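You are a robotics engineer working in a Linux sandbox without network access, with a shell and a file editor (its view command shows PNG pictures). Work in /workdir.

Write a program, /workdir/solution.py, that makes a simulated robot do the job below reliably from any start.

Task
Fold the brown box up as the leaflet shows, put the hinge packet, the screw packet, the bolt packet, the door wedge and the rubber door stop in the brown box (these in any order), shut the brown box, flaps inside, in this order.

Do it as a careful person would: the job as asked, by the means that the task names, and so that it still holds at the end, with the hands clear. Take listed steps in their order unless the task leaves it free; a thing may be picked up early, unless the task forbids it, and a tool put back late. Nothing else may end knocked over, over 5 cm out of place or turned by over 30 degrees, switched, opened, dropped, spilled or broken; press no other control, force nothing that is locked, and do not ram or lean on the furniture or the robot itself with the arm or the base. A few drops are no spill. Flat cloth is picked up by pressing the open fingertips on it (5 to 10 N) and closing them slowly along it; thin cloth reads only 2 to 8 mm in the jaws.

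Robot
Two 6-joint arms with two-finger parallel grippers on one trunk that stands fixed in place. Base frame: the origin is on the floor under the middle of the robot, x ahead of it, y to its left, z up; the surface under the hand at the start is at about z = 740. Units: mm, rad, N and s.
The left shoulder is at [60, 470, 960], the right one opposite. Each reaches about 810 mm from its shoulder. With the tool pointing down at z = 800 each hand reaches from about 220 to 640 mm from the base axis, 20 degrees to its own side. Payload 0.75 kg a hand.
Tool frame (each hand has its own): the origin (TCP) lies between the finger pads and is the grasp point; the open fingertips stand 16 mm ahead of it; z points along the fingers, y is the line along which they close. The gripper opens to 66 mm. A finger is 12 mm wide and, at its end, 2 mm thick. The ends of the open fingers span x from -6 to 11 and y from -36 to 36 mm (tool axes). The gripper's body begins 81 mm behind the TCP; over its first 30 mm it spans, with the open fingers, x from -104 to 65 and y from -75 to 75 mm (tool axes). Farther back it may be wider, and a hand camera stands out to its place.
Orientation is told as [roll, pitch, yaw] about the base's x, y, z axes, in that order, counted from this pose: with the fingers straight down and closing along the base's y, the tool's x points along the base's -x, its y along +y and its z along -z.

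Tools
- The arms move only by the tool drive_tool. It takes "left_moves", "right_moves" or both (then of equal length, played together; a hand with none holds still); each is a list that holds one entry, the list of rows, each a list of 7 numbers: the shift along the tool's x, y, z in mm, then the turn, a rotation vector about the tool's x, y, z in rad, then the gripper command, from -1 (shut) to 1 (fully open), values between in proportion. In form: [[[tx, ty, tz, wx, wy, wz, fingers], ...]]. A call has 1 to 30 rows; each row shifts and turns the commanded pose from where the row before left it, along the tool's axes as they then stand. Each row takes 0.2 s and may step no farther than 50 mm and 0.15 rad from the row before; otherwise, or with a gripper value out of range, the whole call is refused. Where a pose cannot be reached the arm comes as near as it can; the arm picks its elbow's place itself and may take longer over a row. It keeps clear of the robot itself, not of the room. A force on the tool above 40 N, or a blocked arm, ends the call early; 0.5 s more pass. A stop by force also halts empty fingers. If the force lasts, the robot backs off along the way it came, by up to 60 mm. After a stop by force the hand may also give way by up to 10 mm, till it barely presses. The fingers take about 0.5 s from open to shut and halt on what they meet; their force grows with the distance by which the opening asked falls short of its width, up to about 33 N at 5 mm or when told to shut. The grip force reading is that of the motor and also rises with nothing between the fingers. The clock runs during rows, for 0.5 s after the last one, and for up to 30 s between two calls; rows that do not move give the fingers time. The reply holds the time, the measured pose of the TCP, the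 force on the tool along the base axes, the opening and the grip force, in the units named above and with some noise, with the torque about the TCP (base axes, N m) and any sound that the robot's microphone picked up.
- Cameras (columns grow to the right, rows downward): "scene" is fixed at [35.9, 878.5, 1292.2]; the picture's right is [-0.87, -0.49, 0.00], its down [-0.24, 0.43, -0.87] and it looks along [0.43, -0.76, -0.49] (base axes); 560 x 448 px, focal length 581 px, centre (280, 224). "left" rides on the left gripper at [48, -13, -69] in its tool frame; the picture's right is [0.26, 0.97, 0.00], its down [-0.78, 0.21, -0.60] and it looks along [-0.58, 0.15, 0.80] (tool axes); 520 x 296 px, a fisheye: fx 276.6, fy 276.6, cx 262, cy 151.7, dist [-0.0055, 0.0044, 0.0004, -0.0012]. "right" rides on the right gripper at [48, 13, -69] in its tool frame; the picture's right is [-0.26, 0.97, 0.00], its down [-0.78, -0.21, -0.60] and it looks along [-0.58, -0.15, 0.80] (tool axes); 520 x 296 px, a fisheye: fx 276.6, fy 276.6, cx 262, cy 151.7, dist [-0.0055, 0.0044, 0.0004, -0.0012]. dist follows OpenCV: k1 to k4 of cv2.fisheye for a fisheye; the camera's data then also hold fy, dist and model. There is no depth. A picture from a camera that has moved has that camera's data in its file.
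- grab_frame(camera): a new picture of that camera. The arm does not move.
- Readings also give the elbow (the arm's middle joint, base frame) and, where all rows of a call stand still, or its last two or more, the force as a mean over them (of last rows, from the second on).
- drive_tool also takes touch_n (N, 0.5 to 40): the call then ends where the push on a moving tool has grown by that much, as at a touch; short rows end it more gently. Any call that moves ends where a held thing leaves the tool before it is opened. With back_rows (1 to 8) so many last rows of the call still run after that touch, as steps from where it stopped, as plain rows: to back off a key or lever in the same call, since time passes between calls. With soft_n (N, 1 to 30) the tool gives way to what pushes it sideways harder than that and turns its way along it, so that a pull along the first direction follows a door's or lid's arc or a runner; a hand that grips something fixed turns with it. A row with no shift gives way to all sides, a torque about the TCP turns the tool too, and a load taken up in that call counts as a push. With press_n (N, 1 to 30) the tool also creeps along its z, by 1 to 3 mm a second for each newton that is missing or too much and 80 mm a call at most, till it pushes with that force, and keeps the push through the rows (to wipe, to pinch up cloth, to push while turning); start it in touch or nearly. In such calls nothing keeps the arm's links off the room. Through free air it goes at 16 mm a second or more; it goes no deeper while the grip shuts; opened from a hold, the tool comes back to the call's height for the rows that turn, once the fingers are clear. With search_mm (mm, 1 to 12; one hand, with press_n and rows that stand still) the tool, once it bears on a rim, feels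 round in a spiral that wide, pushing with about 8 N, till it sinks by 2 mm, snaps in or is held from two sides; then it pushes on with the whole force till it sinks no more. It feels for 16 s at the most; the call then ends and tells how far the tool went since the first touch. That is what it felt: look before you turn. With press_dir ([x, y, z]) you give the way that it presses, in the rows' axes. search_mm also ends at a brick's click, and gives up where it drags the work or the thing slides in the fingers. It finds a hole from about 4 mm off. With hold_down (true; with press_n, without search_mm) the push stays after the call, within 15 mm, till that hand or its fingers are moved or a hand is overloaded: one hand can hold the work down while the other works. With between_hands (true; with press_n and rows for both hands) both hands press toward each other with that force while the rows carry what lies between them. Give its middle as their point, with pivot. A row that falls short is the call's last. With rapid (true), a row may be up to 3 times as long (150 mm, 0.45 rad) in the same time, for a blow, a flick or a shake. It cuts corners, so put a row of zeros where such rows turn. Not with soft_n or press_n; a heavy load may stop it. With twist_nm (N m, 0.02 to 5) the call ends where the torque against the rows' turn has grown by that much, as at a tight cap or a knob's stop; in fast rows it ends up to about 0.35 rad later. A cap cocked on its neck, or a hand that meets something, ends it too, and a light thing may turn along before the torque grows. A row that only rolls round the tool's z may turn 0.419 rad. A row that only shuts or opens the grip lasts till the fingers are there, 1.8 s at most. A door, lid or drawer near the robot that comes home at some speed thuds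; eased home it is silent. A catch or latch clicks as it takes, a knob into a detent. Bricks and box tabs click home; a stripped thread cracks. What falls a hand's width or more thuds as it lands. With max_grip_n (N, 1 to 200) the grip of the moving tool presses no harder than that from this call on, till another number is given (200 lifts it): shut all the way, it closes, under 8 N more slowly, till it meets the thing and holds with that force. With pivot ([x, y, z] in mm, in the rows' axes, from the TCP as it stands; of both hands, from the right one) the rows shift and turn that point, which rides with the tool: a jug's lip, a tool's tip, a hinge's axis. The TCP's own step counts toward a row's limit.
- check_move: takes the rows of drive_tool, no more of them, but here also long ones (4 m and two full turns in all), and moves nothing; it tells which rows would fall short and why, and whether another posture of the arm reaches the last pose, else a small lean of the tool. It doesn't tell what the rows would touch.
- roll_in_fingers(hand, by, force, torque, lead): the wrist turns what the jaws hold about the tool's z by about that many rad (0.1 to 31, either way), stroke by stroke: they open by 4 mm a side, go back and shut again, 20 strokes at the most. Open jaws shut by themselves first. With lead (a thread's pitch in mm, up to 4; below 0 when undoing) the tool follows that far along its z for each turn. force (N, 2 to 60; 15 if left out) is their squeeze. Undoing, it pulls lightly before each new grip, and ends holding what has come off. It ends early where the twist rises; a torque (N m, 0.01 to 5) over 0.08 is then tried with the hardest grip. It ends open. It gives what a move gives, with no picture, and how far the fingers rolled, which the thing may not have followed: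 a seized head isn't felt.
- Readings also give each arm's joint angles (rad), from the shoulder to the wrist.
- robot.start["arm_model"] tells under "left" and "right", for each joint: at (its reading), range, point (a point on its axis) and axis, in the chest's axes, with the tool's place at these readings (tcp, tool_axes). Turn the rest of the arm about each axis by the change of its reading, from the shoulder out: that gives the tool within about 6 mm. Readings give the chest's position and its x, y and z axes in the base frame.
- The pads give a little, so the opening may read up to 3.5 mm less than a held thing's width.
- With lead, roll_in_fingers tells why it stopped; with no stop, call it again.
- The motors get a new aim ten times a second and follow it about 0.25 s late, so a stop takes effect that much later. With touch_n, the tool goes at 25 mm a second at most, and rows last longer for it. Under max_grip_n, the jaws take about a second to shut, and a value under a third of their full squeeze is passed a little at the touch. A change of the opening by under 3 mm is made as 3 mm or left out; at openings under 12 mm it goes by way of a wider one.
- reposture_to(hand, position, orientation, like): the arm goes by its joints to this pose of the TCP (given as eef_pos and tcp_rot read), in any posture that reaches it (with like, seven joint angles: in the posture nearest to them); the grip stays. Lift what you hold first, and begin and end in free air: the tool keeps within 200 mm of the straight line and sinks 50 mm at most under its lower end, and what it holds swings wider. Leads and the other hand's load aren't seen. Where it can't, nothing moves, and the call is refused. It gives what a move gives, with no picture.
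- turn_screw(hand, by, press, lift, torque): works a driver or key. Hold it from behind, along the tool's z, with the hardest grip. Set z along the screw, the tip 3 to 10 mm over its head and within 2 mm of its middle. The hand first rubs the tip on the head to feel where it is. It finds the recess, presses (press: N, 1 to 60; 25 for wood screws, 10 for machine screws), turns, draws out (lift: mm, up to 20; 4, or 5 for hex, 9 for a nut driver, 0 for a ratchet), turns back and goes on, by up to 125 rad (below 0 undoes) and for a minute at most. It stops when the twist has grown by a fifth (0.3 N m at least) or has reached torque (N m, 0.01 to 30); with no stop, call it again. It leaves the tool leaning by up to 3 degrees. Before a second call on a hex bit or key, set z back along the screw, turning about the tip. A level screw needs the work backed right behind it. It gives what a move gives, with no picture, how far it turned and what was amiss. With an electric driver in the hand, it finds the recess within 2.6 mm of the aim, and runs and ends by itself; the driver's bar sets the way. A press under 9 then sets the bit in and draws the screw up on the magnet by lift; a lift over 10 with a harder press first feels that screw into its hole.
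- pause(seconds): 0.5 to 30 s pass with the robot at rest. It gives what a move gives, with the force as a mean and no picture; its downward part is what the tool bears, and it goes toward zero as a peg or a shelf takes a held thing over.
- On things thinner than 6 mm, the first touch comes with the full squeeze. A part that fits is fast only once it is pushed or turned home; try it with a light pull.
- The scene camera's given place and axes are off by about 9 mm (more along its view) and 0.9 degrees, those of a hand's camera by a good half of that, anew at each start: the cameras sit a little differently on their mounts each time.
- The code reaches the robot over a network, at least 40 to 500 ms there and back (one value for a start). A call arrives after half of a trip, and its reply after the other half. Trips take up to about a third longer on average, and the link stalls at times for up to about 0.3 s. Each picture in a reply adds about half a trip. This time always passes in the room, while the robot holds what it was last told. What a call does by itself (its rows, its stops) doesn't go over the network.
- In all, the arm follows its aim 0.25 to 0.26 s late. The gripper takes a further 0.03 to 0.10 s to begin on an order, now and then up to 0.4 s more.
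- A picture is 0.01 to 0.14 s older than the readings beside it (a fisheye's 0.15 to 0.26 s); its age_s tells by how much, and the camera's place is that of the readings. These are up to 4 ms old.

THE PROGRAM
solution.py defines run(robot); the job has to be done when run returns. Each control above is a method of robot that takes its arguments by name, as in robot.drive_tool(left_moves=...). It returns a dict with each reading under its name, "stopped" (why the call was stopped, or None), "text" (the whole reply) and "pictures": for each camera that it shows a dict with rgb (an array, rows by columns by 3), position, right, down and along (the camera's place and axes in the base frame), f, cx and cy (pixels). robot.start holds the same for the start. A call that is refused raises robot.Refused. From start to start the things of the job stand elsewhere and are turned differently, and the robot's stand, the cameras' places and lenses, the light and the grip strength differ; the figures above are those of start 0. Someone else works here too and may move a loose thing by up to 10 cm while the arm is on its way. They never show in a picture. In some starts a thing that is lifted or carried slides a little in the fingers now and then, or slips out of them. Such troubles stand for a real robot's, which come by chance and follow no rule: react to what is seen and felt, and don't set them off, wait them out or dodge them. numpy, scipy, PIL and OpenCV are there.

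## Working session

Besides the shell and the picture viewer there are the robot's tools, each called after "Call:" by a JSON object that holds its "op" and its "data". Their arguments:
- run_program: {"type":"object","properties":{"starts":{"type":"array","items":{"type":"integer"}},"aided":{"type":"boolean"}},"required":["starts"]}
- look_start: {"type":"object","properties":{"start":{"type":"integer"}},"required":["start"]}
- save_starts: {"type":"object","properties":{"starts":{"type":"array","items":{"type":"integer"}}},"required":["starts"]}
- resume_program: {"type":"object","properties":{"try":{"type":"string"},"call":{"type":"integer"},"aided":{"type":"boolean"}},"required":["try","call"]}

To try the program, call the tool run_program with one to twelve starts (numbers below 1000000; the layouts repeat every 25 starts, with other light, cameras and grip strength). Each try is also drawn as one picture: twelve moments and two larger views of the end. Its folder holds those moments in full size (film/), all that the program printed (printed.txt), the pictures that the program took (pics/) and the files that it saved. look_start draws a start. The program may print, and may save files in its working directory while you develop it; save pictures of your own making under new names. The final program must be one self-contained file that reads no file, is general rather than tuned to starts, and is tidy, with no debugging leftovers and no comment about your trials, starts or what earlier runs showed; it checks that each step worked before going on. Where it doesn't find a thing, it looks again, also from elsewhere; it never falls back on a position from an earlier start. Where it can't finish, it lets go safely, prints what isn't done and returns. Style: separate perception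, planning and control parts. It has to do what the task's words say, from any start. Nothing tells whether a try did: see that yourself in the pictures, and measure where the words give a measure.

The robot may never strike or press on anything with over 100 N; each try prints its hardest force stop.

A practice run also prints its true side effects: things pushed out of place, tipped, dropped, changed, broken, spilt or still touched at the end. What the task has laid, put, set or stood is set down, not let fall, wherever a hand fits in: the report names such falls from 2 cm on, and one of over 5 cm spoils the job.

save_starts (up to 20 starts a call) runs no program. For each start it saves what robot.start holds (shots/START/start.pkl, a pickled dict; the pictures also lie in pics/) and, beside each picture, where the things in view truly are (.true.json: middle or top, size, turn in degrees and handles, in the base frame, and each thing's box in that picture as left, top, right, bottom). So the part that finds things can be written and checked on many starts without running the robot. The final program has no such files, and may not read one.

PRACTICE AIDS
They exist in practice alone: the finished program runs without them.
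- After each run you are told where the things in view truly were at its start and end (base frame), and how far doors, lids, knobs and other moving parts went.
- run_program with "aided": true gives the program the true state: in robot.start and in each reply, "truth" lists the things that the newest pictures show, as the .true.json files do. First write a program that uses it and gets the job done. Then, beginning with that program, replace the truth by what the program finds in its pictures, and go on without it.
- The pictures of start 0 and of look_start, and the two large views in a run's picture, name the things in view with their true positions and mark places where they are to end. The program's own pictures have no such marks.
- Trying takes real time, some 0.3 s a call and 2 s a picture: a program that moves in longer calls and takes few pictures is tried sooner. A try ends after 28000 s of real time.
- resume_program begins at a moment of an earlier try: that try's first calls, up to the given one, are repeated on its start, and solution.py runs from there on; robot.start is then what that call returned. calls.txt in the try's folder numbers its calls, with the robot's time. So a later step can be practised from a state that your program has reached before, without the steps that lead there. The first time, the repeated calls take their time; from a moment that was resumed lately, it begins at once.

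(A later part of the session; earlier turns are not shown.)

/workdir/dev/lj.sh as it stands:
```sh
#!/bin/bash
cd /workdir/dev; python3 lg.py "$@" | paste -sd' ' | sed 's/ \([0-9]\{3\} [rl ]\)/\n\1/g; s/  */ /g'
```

View /workdir/v/a.png

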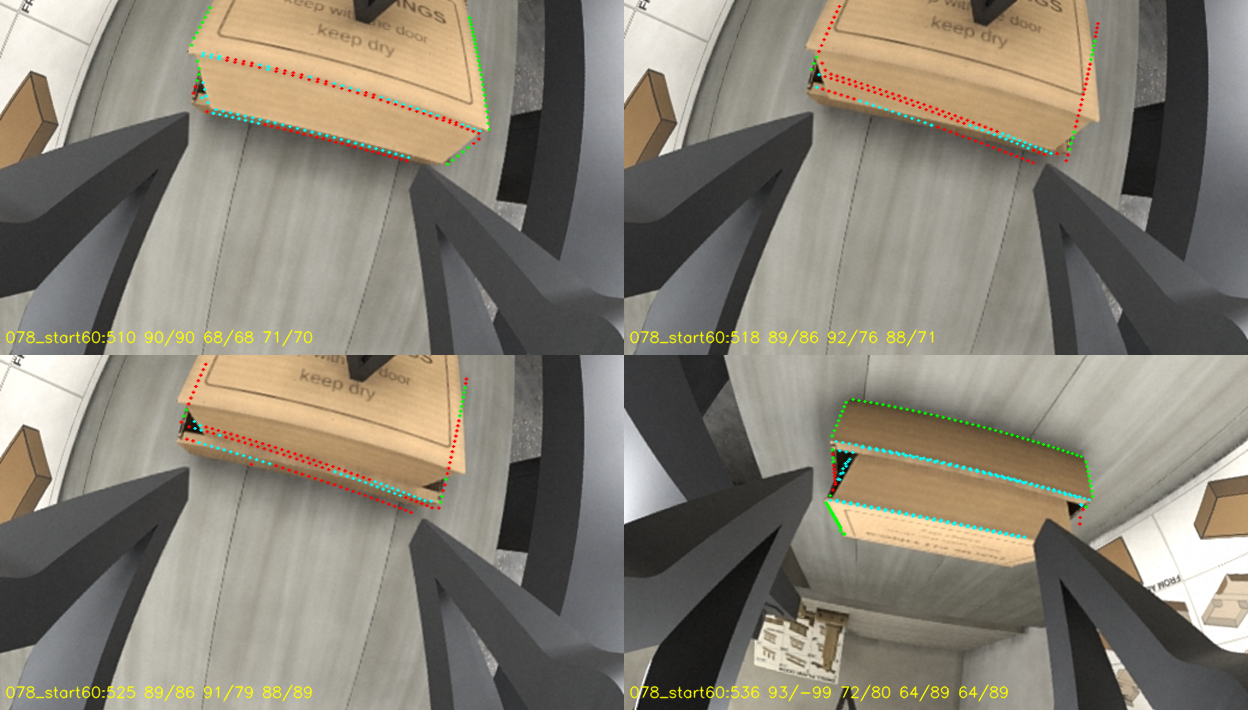

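```bash
cd /workdir; sed -n 262,300p src/d_vision.py; for r in runs/07[78]_*; do echo "## $r"; awk '/^== 9/{f=1;next} /^== end/{f=0} f' $r/out.txt | cut -c1-100 | head -6; done
```

```text
def locate_box(view, box, doubts, shift):
    """The box near where it is expected. Each of the `doubts` is a list of options for some hinge angles."""
    unsure = {hinge for options in doubts for hinge in options[0]}
    box = Box(Pose.on_table(*box.pose.origin[:2], box.pose.yaw), box.angles)
    steady = [name for name in NAMES if name not in family(unsure)]
    step = 2 + shift / 12
    yaws = np.arange(-(shift // step // 2), shift // step // 2 + 1) * step * 0.6
    fits = [refine(view, guess, windows=(2 * step + 2, 6, 4, 2), panels=steady)
            for guess in search(view, box, shift, yaws, step, steady, best=2)]
    box = max(fits, key=lambda fit: fit.count * fit.support).box
    for options in doubts:
        box = likeliest(view, box, options)
    hinges = {name: 5.0 if name in unsure else 1.5 for name in NAMES if name in unsure or box.angles.get(name)}
    return refine(view, box, hinges, windows=(4, 3, 2))


LOOSE = (30, 30, 15, 0.06, 0.06, 0.2)


def track_flat_blank(view, pose, shift):
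    """The flat blank near where it is expected, with all six degrees of freedom left to the picture."""
    guesses = search(view, Box(pose, {}), shift, np.linspace(-shift / 6, shift / 6, 5), shift / 7, best=2)
    fits = [refine(view, guess, spread=LOOSE, windows=(shift / 3 + 4, 10, 6, 4, 2, 2)) for guess in guesses]
    return max(fits, key=lambda fit: fit.count * fit.support)


class Calibration:
    """Finds the arms' misreadings from many views of the blank while it lies still."""

    SPREAD = np.r_[[0.035] * 6, 0.003, 0.005, 0.015, 0.015, [4.0] * 3, [0.008] * 3]
    PLAY = np.diag(np.r_[[0.7] * 3, [0.002] * 3] ** 2)

    def __init__(self, arms):
        self.arms, self.sightings, self.fingertips, self.blank = arms, [], [], None

    def add(self, view, fit):
        seen = view.camera.inverse().then(fit.box.pose)
## runs/077_start31
541 l 406,-1,178 d[-2.  8.] 1 s0.92/118 wt 87/80 iw 94/99 *bw 38/35 *lid 2/?
553 l 408,-5,178 d[-1. 12.] 1 s0.98/40 wt 87/80 iw 94/99 *bw 94/90 *lid 63/66 *fl 68/72
562 l 407,-26,177 d[-1. 41.] 1 s0.38/30 wt 87/80 iw 94/99 *bw 87/88 *lid 94/94 *fl 88/86 lbe 84/89
570 l 406,-28,178 d[ 0. 44.] 0 s0.06/5 wt 87/80 iw 94/99 *bw 90/87 *lid 69/92 *fl 38/87 lbe 84/89
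578 l 406,-29,177 d[ 0. 46.] 1 s0.06/4 wt 87/80 iw 94/99 *bw 91/87 *lid 68/92 *fl 39/87
582 l 408,9,177 d[-2.  8.] 1 s0.93/112 wt 86/80 iw 94/99 *bw 86/? *lid 90/92 *fl 75/87
## runs/077_start34
527 l 383,7,180 d[-4. -2.] 0 s0.86/94 *bw 37/34 *lid 2/? rfe 86/90
540 l 385,7,-180 d[-6. -2.] -0 s0.96/39 *bw 92/90 *lid 67/68 *fl 70/71
548 l 381,16,179 d[-5. -2.] 0 s0.84/35 *bw 89/88 *lid 92/94 *fl 88/86 lbe 85/89
552 l 380,15,179 d[-4. -1.] 0 s0.90/104 *bw 88/? *lid 89/94 *fl 87/86 rfe 86/90
## runs/077_start47
619 l 402,4,-179 d[1. 3.] 0 s0.95/117 *bw 38/? *lid 2/4 rfe 85/90
630 l 406,3,-180 d[0. 4.] 1 s0.97/35 *bw 92/90 *lid 63/64 *fl 69/72
639 l 405,5,180 d[1. 2.] 1 s0.88/55 *bw 87/88 *lid 94/93 *fl 88/86
643 l 405,3,180 d[1. 4.] 1 s0.84/103 *bw 87/? *lid 89/93 *fl 91/86 rfe 85/90
## runs/077_start50
616 l 398,-13,179 d[4. 1.] 0 s0.93/122 *bw 39/36 *lid 3/? rfe 85/90
628 l 399,-13,179 d[4. 1.] -0 s1.00/39 *bw 91/90 *lid 68/68 *fl 65/67
635 l 399,-28,180 d[5. 2.] -1 s0.69/49 *bw 88/87 *lid 94/76 *fl 88/56 rfe 85/90
642 l 404,-24,179 d[4. 1.] 0 s0.97/47 *bw 90/87 *lid 73/76 *fl 87/68 rfe 85/90
650 l 402,-30,174 d[ 7. -1.] 4 s0.69/37 *bw 87/88 *lid 95/94 *fl 88/86
654 l 404,-33,178 d[5. 2.] -0 s0.88/111 *bw 88/? *lid 89/94 *fl 84/86 rfe 85/90
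## runs/077_start51
559 l 409,9,-179 d[-2. -2.] -0 s0.89/117 *bw 39/? *lid -1/4
571 l 410,10,-179 d[-2. -2.] -0 s0.87/39 *bw 86/90 *lid 70/65 *fl 40/70
579 l 410,8,-180 d[-0. -2.] -0 s0.91/36 *bw 90/87 *lid 87/92 *fl 87/88
583 l 410,8,-180 d[-0. -2.] -0 s0.86/106 *bw 86/? *lid 89/92 *fl 94/88
## runs/077_start52
## runs/077_start55
547 r 404,6,-1 d[ 2. -9.] -1 s0.85/118 *bw 36/34 *lid 2/?
560 r 404,5,-1 d[ 3. -8.] -1 s0.98/63 *bw 91/90 *lid 65/66 *fl 74/75
568 r 404,5,-1 d[ 3. -8.] -1 s0.79/46 *bw 87/88 *lid 94/94 *fl 88/86
572 r 404,5,-1 d[ 3. -8.] -1 s0.71/86 *bw 88/? *lid 88/94 *fl 86/86
## runs/077_start58
561 l 403,-12,-180 d[-1.  4.] 1 s0.93/125 *bw 36/36 *lid 5/?
572 l 407,-20,-180 d[-3. 12.] 1 s0.74/31 *bw 90/90 *lid 66/65 *fl 39/75
580 l 401,-43,173 d[ 5. 28.] 7 s0.19/16 *bw 87/87 *lid 94/92 *fl 88/87
588 l 412,-37,179 d[-2. 38.] 1 s0.66/27 *bw 88/87 *lid 88/93 *fl 88/87 lbe 85/89
596 l 413,-42,180 d[-2. 45.] 0 s0.05/3 *bw 92/87 *lid 67/91 *fl 40/88 lbe 85/89
600 l 411,-2,179 d[-0.  5.] 1 s0.83/104 *bw 87/? *lid 87/91 *fl 79/88
## runs/077_start62
## runs/077_start66
537 l 387,4,-180 d[-7.  3.] -0 s0.94/119 *bw 40/? *lid -2/4 rfe 86/90
548 l 388,4,-179 d[-6.  2.] -1 s0.96/33 *bw 91/90 *lid 64/64 *fl 64/69
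556 l 380,-19,172 d[ 2. 26.] 8 s0.19/15 *bw 87/88 *lid 93/94 *fl 88/86
564 l 386,17,178 d[-3. -0.] 2 s0.72/28 *bw 88/87 *lid 94/93 *fl 88/87
568 l 388,15,-179 d[-5.  2.] -1 s0.82/101 *bw 88/? *lid 88/93 *fl 81/87 rfe 86/90
## runs/077_start68
607 l 404,15,180 d[-6. -2.] 0 s0.89/107 *bw 40/? *lid -0/5 rfe 86/90
619 l 404,-5,167 d[-3. 18.] 13 s0.32/26 *bw 90/90 *lid 67/68 *fl 50/74
627 l 405,-11,178 d[-6. 32.] 0 s0.31/27 *bw 86/87 *lid 94/93 *fl 89/87 lbe 85/89
635 l 408,-2,178 d[-5. 34.] 1 s0.45/30 *bw 84/87 *lid 94/92 *fl 90/87 lbe 85/89
643 l 401,-6,171 d[ 3. 41.] 8 s0.18/14 *bw 89/87 *lid 92/92 *fl 88/88 lbe 85/89
647 l 409,36,179 d[-5. -1.] 0 s0.87/105 *bw 87/? *lid 87/92 *fl 74/88 rfe 86/90
## runs/077_start74
559 l 385,5,180 d[-1.  4.] 0 s0.93/128 *bw 39/34 *lid -1/? rfe 86/90
571 l 382,18,176 d[ 1. -9.] 4 s0.86/32 *bw 89/90 *lid 65/67 *fl 55/73
579 l 389,7,177 d[-2.  2.] 0 s0.66/59 *bw 93/90 *lid 61/70 *fl 45/72
587 l 385,-3,172 d[2. 9.] 4 s0.52/45 *bw 88/87 *lid 93/92 *fl 88/87 rfe 84/90
595 l 393,-2,176 d[ 1. 38.] -1 s0.04/3 *bw 90/87 *lid 68/92 *fl 40/87
599 l 397,33,175 d[-3.  3.] 0 s0.85/106 *bw 88/? *lid 87/92 *fl 75/87 rfe 86/90
## runs/078_start52
## runs/078_start53
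534 l 393,-11,179 d[2. 3.] -0 s0.88/112 *bw 39/? *lid 0/? rfe 85/90 fle 85/90
547 l 396,-13,177 d[-1.  6.] 3 s0.77/56 *bw 89/90 *lid 64/65 *fl 53/74
555 l 398,-11,179 d[-2.  2.] -1 s0.94/65 *bw 87/88 *lid 95/94 *fl 88/86
559 l 397,-13,179 d[-1.  4.] -1 s0.90/111 *bw 85/? *lid 91/94 *fl 90/86 rfe 85/90 fle 85/90
## runs/078_start54
536 l 395,-16,177 d[3. 4.] 1 s0.86/111 *bw 33/34 *lid 5/? rfe 85/90
550 l 399,-21,178 d[-1.  9.] 0 s0.69/28 *bw 90/90 *lid 63/64 *fl 43/70
559 l 398,-17,177 d[0. 4.] 1 s0.81/35 *bw 88/87 *lid 93/93 *fl 88/87
563 l 397,-16,177 d[1. 3.] 1 s0.87/106 *bw 87/? *lid 89/93 *fl 71/87 rfe 85/90 fle 85/90
## runs/078_start57
529 l 402,2,-180 d[6. 5.] -0 s0.93/130 *bw 40/36 *lid -1/? rfe 85/90
542 l 406,-4,-180 d[ 2. 10.] -0 s0.71/29 *bw 88/90 *lid 66/64 *fl 36/71
550 l 401,-9,179 d[6. 3.] -0 s0.89/60 *bw 86/88 *lid 94/94 *fl 88/86 fle 85/90
554 l 401,-10,179 d[6. 4.] -0 s0.87/109 *bw 88/? *lid 88/94 *fl 86/86 rfe 85/90 fle 85/90
## runs/078_start60
500 l 405,11,-179 d[1. 1.] 1 s0.93/125 *bw 36/? *lid 7/5 rfe 86/90
510 l 407,18,-179 d[ 2. -5.] 1 s0.90/42 *bw 90/90 *lid 68/68 *fl 71/70
518 l 404,17,174 d[ 8. -6.] 7 s0.30/12 *bw 89/86 *lid 92/76 *fl 88/71
525 l 409,13,175 d[ 8. -6.] 6 s0.39/15 iw 92/89 *bw 89/86 *lid 91/79 *fl 88/89 rfe 86/90
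532 l 410,29,174 d[ 11. -21.] 7 s0.25/9 iw 92/87 *bw 90/86 *lid 91/80 *fl 88/89 rfe 86/90
536 l 419,8,-179 d[ 2. -0.] 0 s0.92/84 iw 92/87 *bw 93/? *lid 72/80 *fl 64/89 rfe 86/90 fle 85/90
## runs/078_start61
494 l 403,-14,178 d[1. 4.] 1 s0.87/99 *bw 40/36 *lid -1/? rfe 86/90
507 l 401,-34,163 d[ 3. 24.] 16 s0.31/26 *bw 90/90 *lid 64/65 *fl 65/64
515 l 393,-31,165 d[12. 19.] 13 s0.22/17 *bw 87/88 *lid 94/95 *fl 88/85 llw 99/95
523 l 406,-35,178 d[ 1. 34.] 0 s0.35/28 *bw 86/88 *lid 93/94 *fl 88/86 lbe 85/89 llw 99/95
531 l 407,-34,178 d[ 1. 36.] -0 s0.32/26 *bw 87/88 *lid 93/94 *fl 89/85 lbe 85/89 llw 99/95
535 l 408,-2,178 d[0. 4.] 0 s0.88/104 *bw 88/? *lid 89/94 *fl 79/85 rfe 86/90
## runs/078_start62
534 l 399,-9,179 d[ 2. -5.] -1 s0.90/121 *bw 35/36 *lid 6/? rfe 86/90
546 l 402,-15,178 d[1. 2.] -0 s0.86/33 *bw 90/90 *lid 65/65 *fl 40/74
555 l 396,-37,171 d[ 7. 20.] 6 s0.19/15 *bw 86/87 *lid 94/93 *fl 89/87
563 l 402,-35,174 d[ 5. 33.] 3 s0.32/26 *bw 85/87 *lid 95/92 *fl 90/88 lbe 85/89
571 l 406,-30,178 d[ 1. 29.] -1 s0.39/31 *bw 87/87 *lid 93/92 *fl 88/88 lbe 85/89
575 l 406,3,177 d[ 1. -4.] -0 s0.95/123 *bw 88/? *lid 87/92 *fl 78/88 rfe 86/90
## runs/078_start63
469 l 407,10,-179 d[-2. -6.] -1 s0.94/114 *bw 40/? *lid -1/4 rfe 86/90
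479 l 410,11,-179 d[-1. -6.] -1 s0.97/42 *bw 91/90 *lid 67/67 *fl 65/67
488 l 409,12,176 d[  2. -11.] 4 s0.55/23 *bw 89/88 *lid 95/94 *fl 88/86
496 l 419,7,-178 d[-3. 20.] -3 s0.87/30 *bw 88/87 *lid 88/93 *fl 89/87 lbe 84/89
500 l 417,33,179 d[-1. -6.] -0 s0.87/101 *bw 87/? *lid 94/93 *fl 68/87 rfe 86/90 fle 86/90
## runs/078_start64
## runs/078_start65
570 l 405,-14,179 d[0. 2.] 0 s0.93/124 *bw 37/36 *lid 5/?
583 l 407,-17,179 d[-1.  4.] -0 s0.84/32 *bw 90/90 *lid 65/65 *fl 39/67
591 l 401,-40,172 d[ 6. 24.] 6 s0.19/14 *bw 87/87 *lid 95/93 *fl 88/87
599 l 409,-42,178 d[-1. 34.] 0 s0.32/27 *bw 86/87 *lid 93/92 *fl 88/88
607 l 409,-36,178 d[ 0. 33.] -0 s0.35/27 *bw 87/87 *lid 92/92 *fl 87/87
611 l 408,-3,178 d[ 1. -0.] 0 s0.96/118 *bw 86/? *lid 89/92 *fl 73/87
## runs/078_start67
488 l 410,11,-179 d[5. 1.] -0 s0.86/108 *bw 35/? *lid 7/5
500 l 412,6,-179 d[5. 6.] -0 s0.84/36 *bw 91/90 *lid 64/63 *fl 41/66
508 l 414,-10,-180 d[ 4. 11.] -0 s0.46/18 *bw 87/88 *lid 90/94 *fl 88/86
516 l 413,-9,179 d[ 5. 13.] 1 s0.51/19 *bw 87/88 *lid 90/94 *fl 88/86
524 l 413,6,179 d[6. 3.] 1 s0.59/23 *bw 90/88 *lid 94/94 *fl 88/86
528 l 413,7,180 d[6. 2.] 0 s0.90/107 *bw 87/? *lid 91/94 *fl 70/86
## runs/078_start69
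552 l 394,11,180 d[ 2. -1.] -1 s0.84/103 *bw 35/? *lid 7/5 rfe 85/90
563 l 395,16,179 d[ 1. -4.] -0 s0.86/37 *bw 90/90 *lid 69/69 *fl 66/73 llw 109/98
571 l 387,-3,171 d[ 8. 21.] 6 s0.19/15 *bw 88/87 *lid 94/93 *fl 88/87 llw 109/98
579 l 399,-2,179 d[ 1. 39.] -2 s0.64/36 *bw 89/87 *lid 93/92 *fl 88/88 lbe 86/89 llw 109/98
587 l 399,-9,178 d[ 3. 49.] -1 s0.29/24 *bw 87/87 *lid 93/93 *fl 88/86 lbe 86/89 llw 109/98
591 l 400,40,178 d[ 2. -0.] -1 s0.82/105 *bw 85/? *lid 91/93 *fl 88/86 rfe 85/90 fle 85/90
```

```bash
cd /workdir; for s in 53 54 57 61 62 63 65 67 69; do n=$(awk '/^== 9/{f=1;next} f&&/\*fl/{print $1; exit}' runs/078_start$s/out.txt); echo "## $s"; dev/lj.sh 078_start$s $n $((n+7)) lr | cut -c1-170 | awk 'NR==1||NR>3'; done
```

```text
## 53
547 look [396.3 -13. 736.3] 177 {'lid flap': 53, 'back wall': 89, 'lid': 64}
550 l [40 -65 53] [-26 -65 53] z[0 35] F[-1 -4 0] w66.0 g1 r [-2 -11 70] [-2 -11 70] z[-1 -27] F[5 6 6] w0.0 g26 
551 l [32 -136 94] [-33 -137 94] z[-0 35] F[-6 3 -2] w65.7 g0 r [-2 -12 68] [-2 -12 68] z[-1 -27] F[4 5 3] w0.0 g26 
552 l [33 -137 94] [-32 -137 94] z[-0 35] F[-5 3 -3] w65.7 g0 r [-3 -12 47] [-3 -12 47] z[-1 -27] F[3 3 8] w0.0 g26 
553 l [34 -137 94] [-32 -137 94] z[-0 35] F[-4 4 -3] w65.7 g0 r [-2 -4 86] [-2 -4 86] z[-1 -28] F[-5 -7 -3] w0.0 g26 
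554 l [8 -119 200] [-57 -119 200] z[-0 35] F[0 -0 -4] w65.7 g0 r [-3 -4 86] [-3 -4 86] z[-1 -28] F[-5 -7 -3] w0.0 g26 
## 54
550 look [399.5 -20.5 736.7] 178 {'lid flap': 43, 'back wall': 90, 'lid': 63}
553 l [46 -64 84] [-20 -63 84] z[1 35] F[5 -9 1] w66.0 g0 r [-3 -9 91] [-3 -9 91] z[-1 -28] F[3 5 2] w0.0 g26 
554 l [51 -68 57] [-15 -66 56] z[1 35] F[-1 -1 0] w66.0 g0 r [-3 -15 73] [-3 -15 73] z[-1 -27] F[6 7 4] w0.0 g26 
555 l [37 -138 100] [-29 -138 100] z[0 35] F[-5 4 -3] w66.0 g0 r [-3 -15 72] [-3 -15 72] z[-1 -27] F[4 4 3] w0.0 g26 
556 l [39 -138 100] [-27 -138 100] z[0 35] F[-5 4 -2] w66.0 g0 r [-1 -16 48] [-1 -16 48] z[-1 -27] F[1 2 7] w0.0 g26 
557 l [39 -139 100] [-27 -138 100] z[0 35] F[-5 3 -3] w66.0 g0 r [-1 -9 89] [-1 -9 89] z[-1 -28] F[-6 -8 -2] w0.0 g26 
## 57
542 look [406. -3.8 737. ] -180 {'lid flap': 36, 'back wall': 88, 'lid': 66}
545 l [45 -57 57] [-21 -56 57] z[1 35] F[-3 -3 -1] w65.9 g0 r [1 -15 74] [1 -15 74] z[-1 -27] F[7 8 6] w0.0 g25 
546 l [33 -133 98] [-33 -133 98] z[0 35] F[-5 4 -2] w65.9 g0 r [1 -14 69] [1 -14 69] z[-1 -27] F[5 5 4] w0.0 g25 
547 l [35 -134 98] [-31 -134 98] z[0 35] F[-6 3 -3] w65.9 g0 r [1 -14 47] [1 -14 47] z[-1 -26] F[0 -1 7] w0.0 g25 
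548 l [35 -134 98] [-31 -134 98] z[0 35] F[-3 4 -3] w65.9 g0 r [-3 -4 88] [-3 -4 88] z[-2 -27] F[-7 -7 -2] w0.0 g25 
549 l [8 -117 200] [-58 -117 200] z[-0 35] F[-0 -0 -2] w65.9 g0 r [-3 -4 88] [-3 -4 88] z[-2 -27] F[-6 -7 -2] w0.0 g25 
## 61
507 look [401.3 -33.6 739.7] 163 {'lid flap': 65, 'back wall': 90, 'lid': 64}
510 l [62 -69 54] [-2 -85 53] z[-8 34] F[1 -3 2] w65.9 g0 r [1 -33 70] [1 -33 70] z[6 -27] F[3 8 4] w0.0 g25 
511 l [72 -138 96] [8 -156 95] z[-8 34] F[-6 2 -3] w65.9 g0 r [2 -34 70] [2 -34 70] z[6 -27] F[3 6 3] w0.0 g26 
512 l [73 -139 96] [9 -156 95] z[-8 34] F[-6 3 -3] w65.9 g0 r [3 -34 47] [3 -34 47] z[6 -26] F[-1 -0 6] w0.0 g25 
513 l [73 -139 96] [9 -156 96] z[-8 34] F[-5 2 -4] w65.9 g0 r [0 -28 89] [0 -28 89] z[6 -28] F[-4 -8 -3] w0.0 g26 
514 l [40 -126 199] [-23 -143 198] z[-8 34] F[-1 0 -4] w65.9 g0 r [1 -27 89] [1 -27 89] z[6 -28] F[-4 -8 -3] w0.0 g25 
## 62
546 look [402. -14.7 735.9] 178 {'lid flap': 40, 'back wall': 90, 'lid': 65}
549 l [43 -54 81] [-23 -53 81] z[1 35] F[6 -10 0] w65.8 g0 r [-2 -10 90] [-2 -10 90] z[-1 -28] F[3 7 3] w0.0 g22 
550 l [42 -62 54] [-24 -61 54] z[0 36] F[-3 -4 0] w66.0 g0 r [-3 -15 73] [-3 -15 73] z[-1 -27] F[5 6 8] w0.0 g22 
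551 l [32 -133 96] [-33 -133 96] z[0 35] F[-5 4 -3] w65.8 g0 r [-3 -15 69] [-3 -15 69] z[-1 -27] F[3 4 3] w0.0 g22 
552 l [33 -134 96] [-32 -134 95] z[0 35] F[-5 4 -2] w65.8 g0 r [-2 -15 48] [-2 -15 48] z[-1 -27] F[5 4 9] w0.0 g23 
553 l [34 -134 96] [-32 -134 96] z[0 35] F[-4 4 -4] w65.8 g0 r [-3 -6 84] [-3 -6 84] z[-1 -28] F[-5 -7 -3] w0.0 g22 
## 63
479 look [409.8 11.4 738. ] -179 {'lid flap': 65, 'back wall': 91, 'lid': 67}
482 l [35 -62 81] [-31 -61 81] z[0 35] F[5 -8 1] w66.0 g0 r [2 -2 85] [2 -2 85] z[0 -28] F[3 4 3] w0.0 g25 
483 l [38 -66 54] [-28 -65 54] z[0 36] F[-2 -4 5] w66.0 g0 r [-1 -7 63] [-1 -7 63] z[0 -27] F[6 8 3] w0.0 g25 
484 l [35 -137 93] [-31 -136 94] z[-0 35] F[-5 4 -3] w66.0 g0 r [-1 -7 62] [-1 -7 62] z[0 -27] F[6 8 4] w0.0 g25 
485 l [36 -137 94] [-30 -137 94] z[0 35] F[-5 3 -3] w66.0 g0 r [0 -10 46] [0 -10 46] z[0 -27] F[1 2 10] w0.0 g25 
486 l [36 -137 94] [-30 -137 94] z[0 35] F[-4 3 -4] w66.0 g0 r [2 -4 84] [2 -4 84] z[0 -28] F[-8 -8 -3] w0.0 g25 
## 65
583 look [406.5 -17.2 737.2] 179 {'lid flap': 39, 'back wall': 90, 'lid': 65}
586 l [41 -62 57] [-25 -62 57] z[0 35] F[-3 -3 -0] w66.1 g0 r [-4 -12 74] [-4 -12 74] z[-1 -27] F[7 7 7] w0.0 g26 
587 l [34 -133 98] [-32 -134 98] z[0 35] F[-5 4 -2] w66.1 g0 r [-4 -12 70] [-4 -12 70] z[-1 -27] F[5 4 4] w0.0 g25 
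588 l [35 -134 99] [-31 -134 98] z[0 35] F[-5 4 -3] w66.1 g0 r [-4 -13 48] [-4 -13 48] z[-1 -26] F[1 1 9] w0.0 g26 
589 l [36 -134 99] [-30 -134 99] z[0 35] F[-5 3 -4] w66.1 g0 r [-5 -3 85] [-5 -3 85] z[-1 -27] F[-5 -6 -3] w0.0 g26 
590 l [9 -114 200] [-58 -114 199] z[0 35] F[0 -1 -4] w66.1 g0 r [-5 -3 85] [-5 -3 85] z[-1 -27] F[-5 -6 -3] w0.0 g26 
## 67
500 look [412.2 5.7 737.3] -179 {'lid flap': 41, 'back wall': 91, 'lid': 64}
503 l [47 -58 57] [-19 -57 57] z[1 36] F[-0 -3 2] w65.8 g0 r [-6 -12 73] [-6 -12 73] z[-2 -26] F[6 6 5] w0.0 g25 
504 l [33 -134 97] [-33 -135 97] z[0 35] F[-6 4 -3] w65.8 g0 r [-6 -13 71] [-6 -13 71] z[-2 -26] F[5 6 4] w0.0 g25 
505 l [34 -135 98] [-32 -135 97] z[0 35] F[-5 4 -3] w65.8 g0 r [-4 -12 47] [-4 -12 47] z[-1 -26] F[4 5 6] w0.0 g26 
506 l [34 -135 98] [-31 -135 97] z[0 35] F[-4 3 -3] w65.8 g0 r [-5 -7 89] [-5 -7 89] z[-2 -27] F[-8 -9 -2] w0.0 g26 
507 l [6 -113 202] [-60 -114 201] z[0 36] F[0 0 -4] w65.8 g0 r [-5 -7 89] [-5 -7 89] z[-2 -27] F[-7 -8 -3] w0.0 g26 
## 69
563 look [394.7 16.4 738.7] 179 {'lid flap': 66, 'back wall': 90, 'lid': 69}
566 l [39 -64 52] [-27 -64 52] z[0 36] F[0 -3 4] w65.8 g0 r [-3 -5 64] [-3 -5 64] z[0 -26] F[7 10 8] w0.0 g20 
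567 l [33 -135 90] [-33 -135 90] z[0 35] F[-5 2 -3] w65.8 g0 r [0 -11 63] [0 -11 63] z[-0 -26] F[4 5 3] w0.0 g20 
568 l [34 -136 90] [-32 -135 90] z[0 35] F[-5 2 -3] w65.8 g0 r [2 -13 47] [2 -13 47] z[0 -26] F[6 9 14] w0.0 g20 
569 l [34 -136 90] [-31 -136 90] z[0 35] F[-5 2 -3] w65.8 g0 r [1 -4 81] [1 -4 81] z[-0 -27] F[-7 -8 -2] w0.0 g20 
570 l [4 -117 199] [-62 -117 200] z[-0 35] F[0 0 -4] w65.8 g0 r [1 -3 81] [1 -3 81] z[-0 -27] F[-6 -7 -2] w0.0 g20 
```

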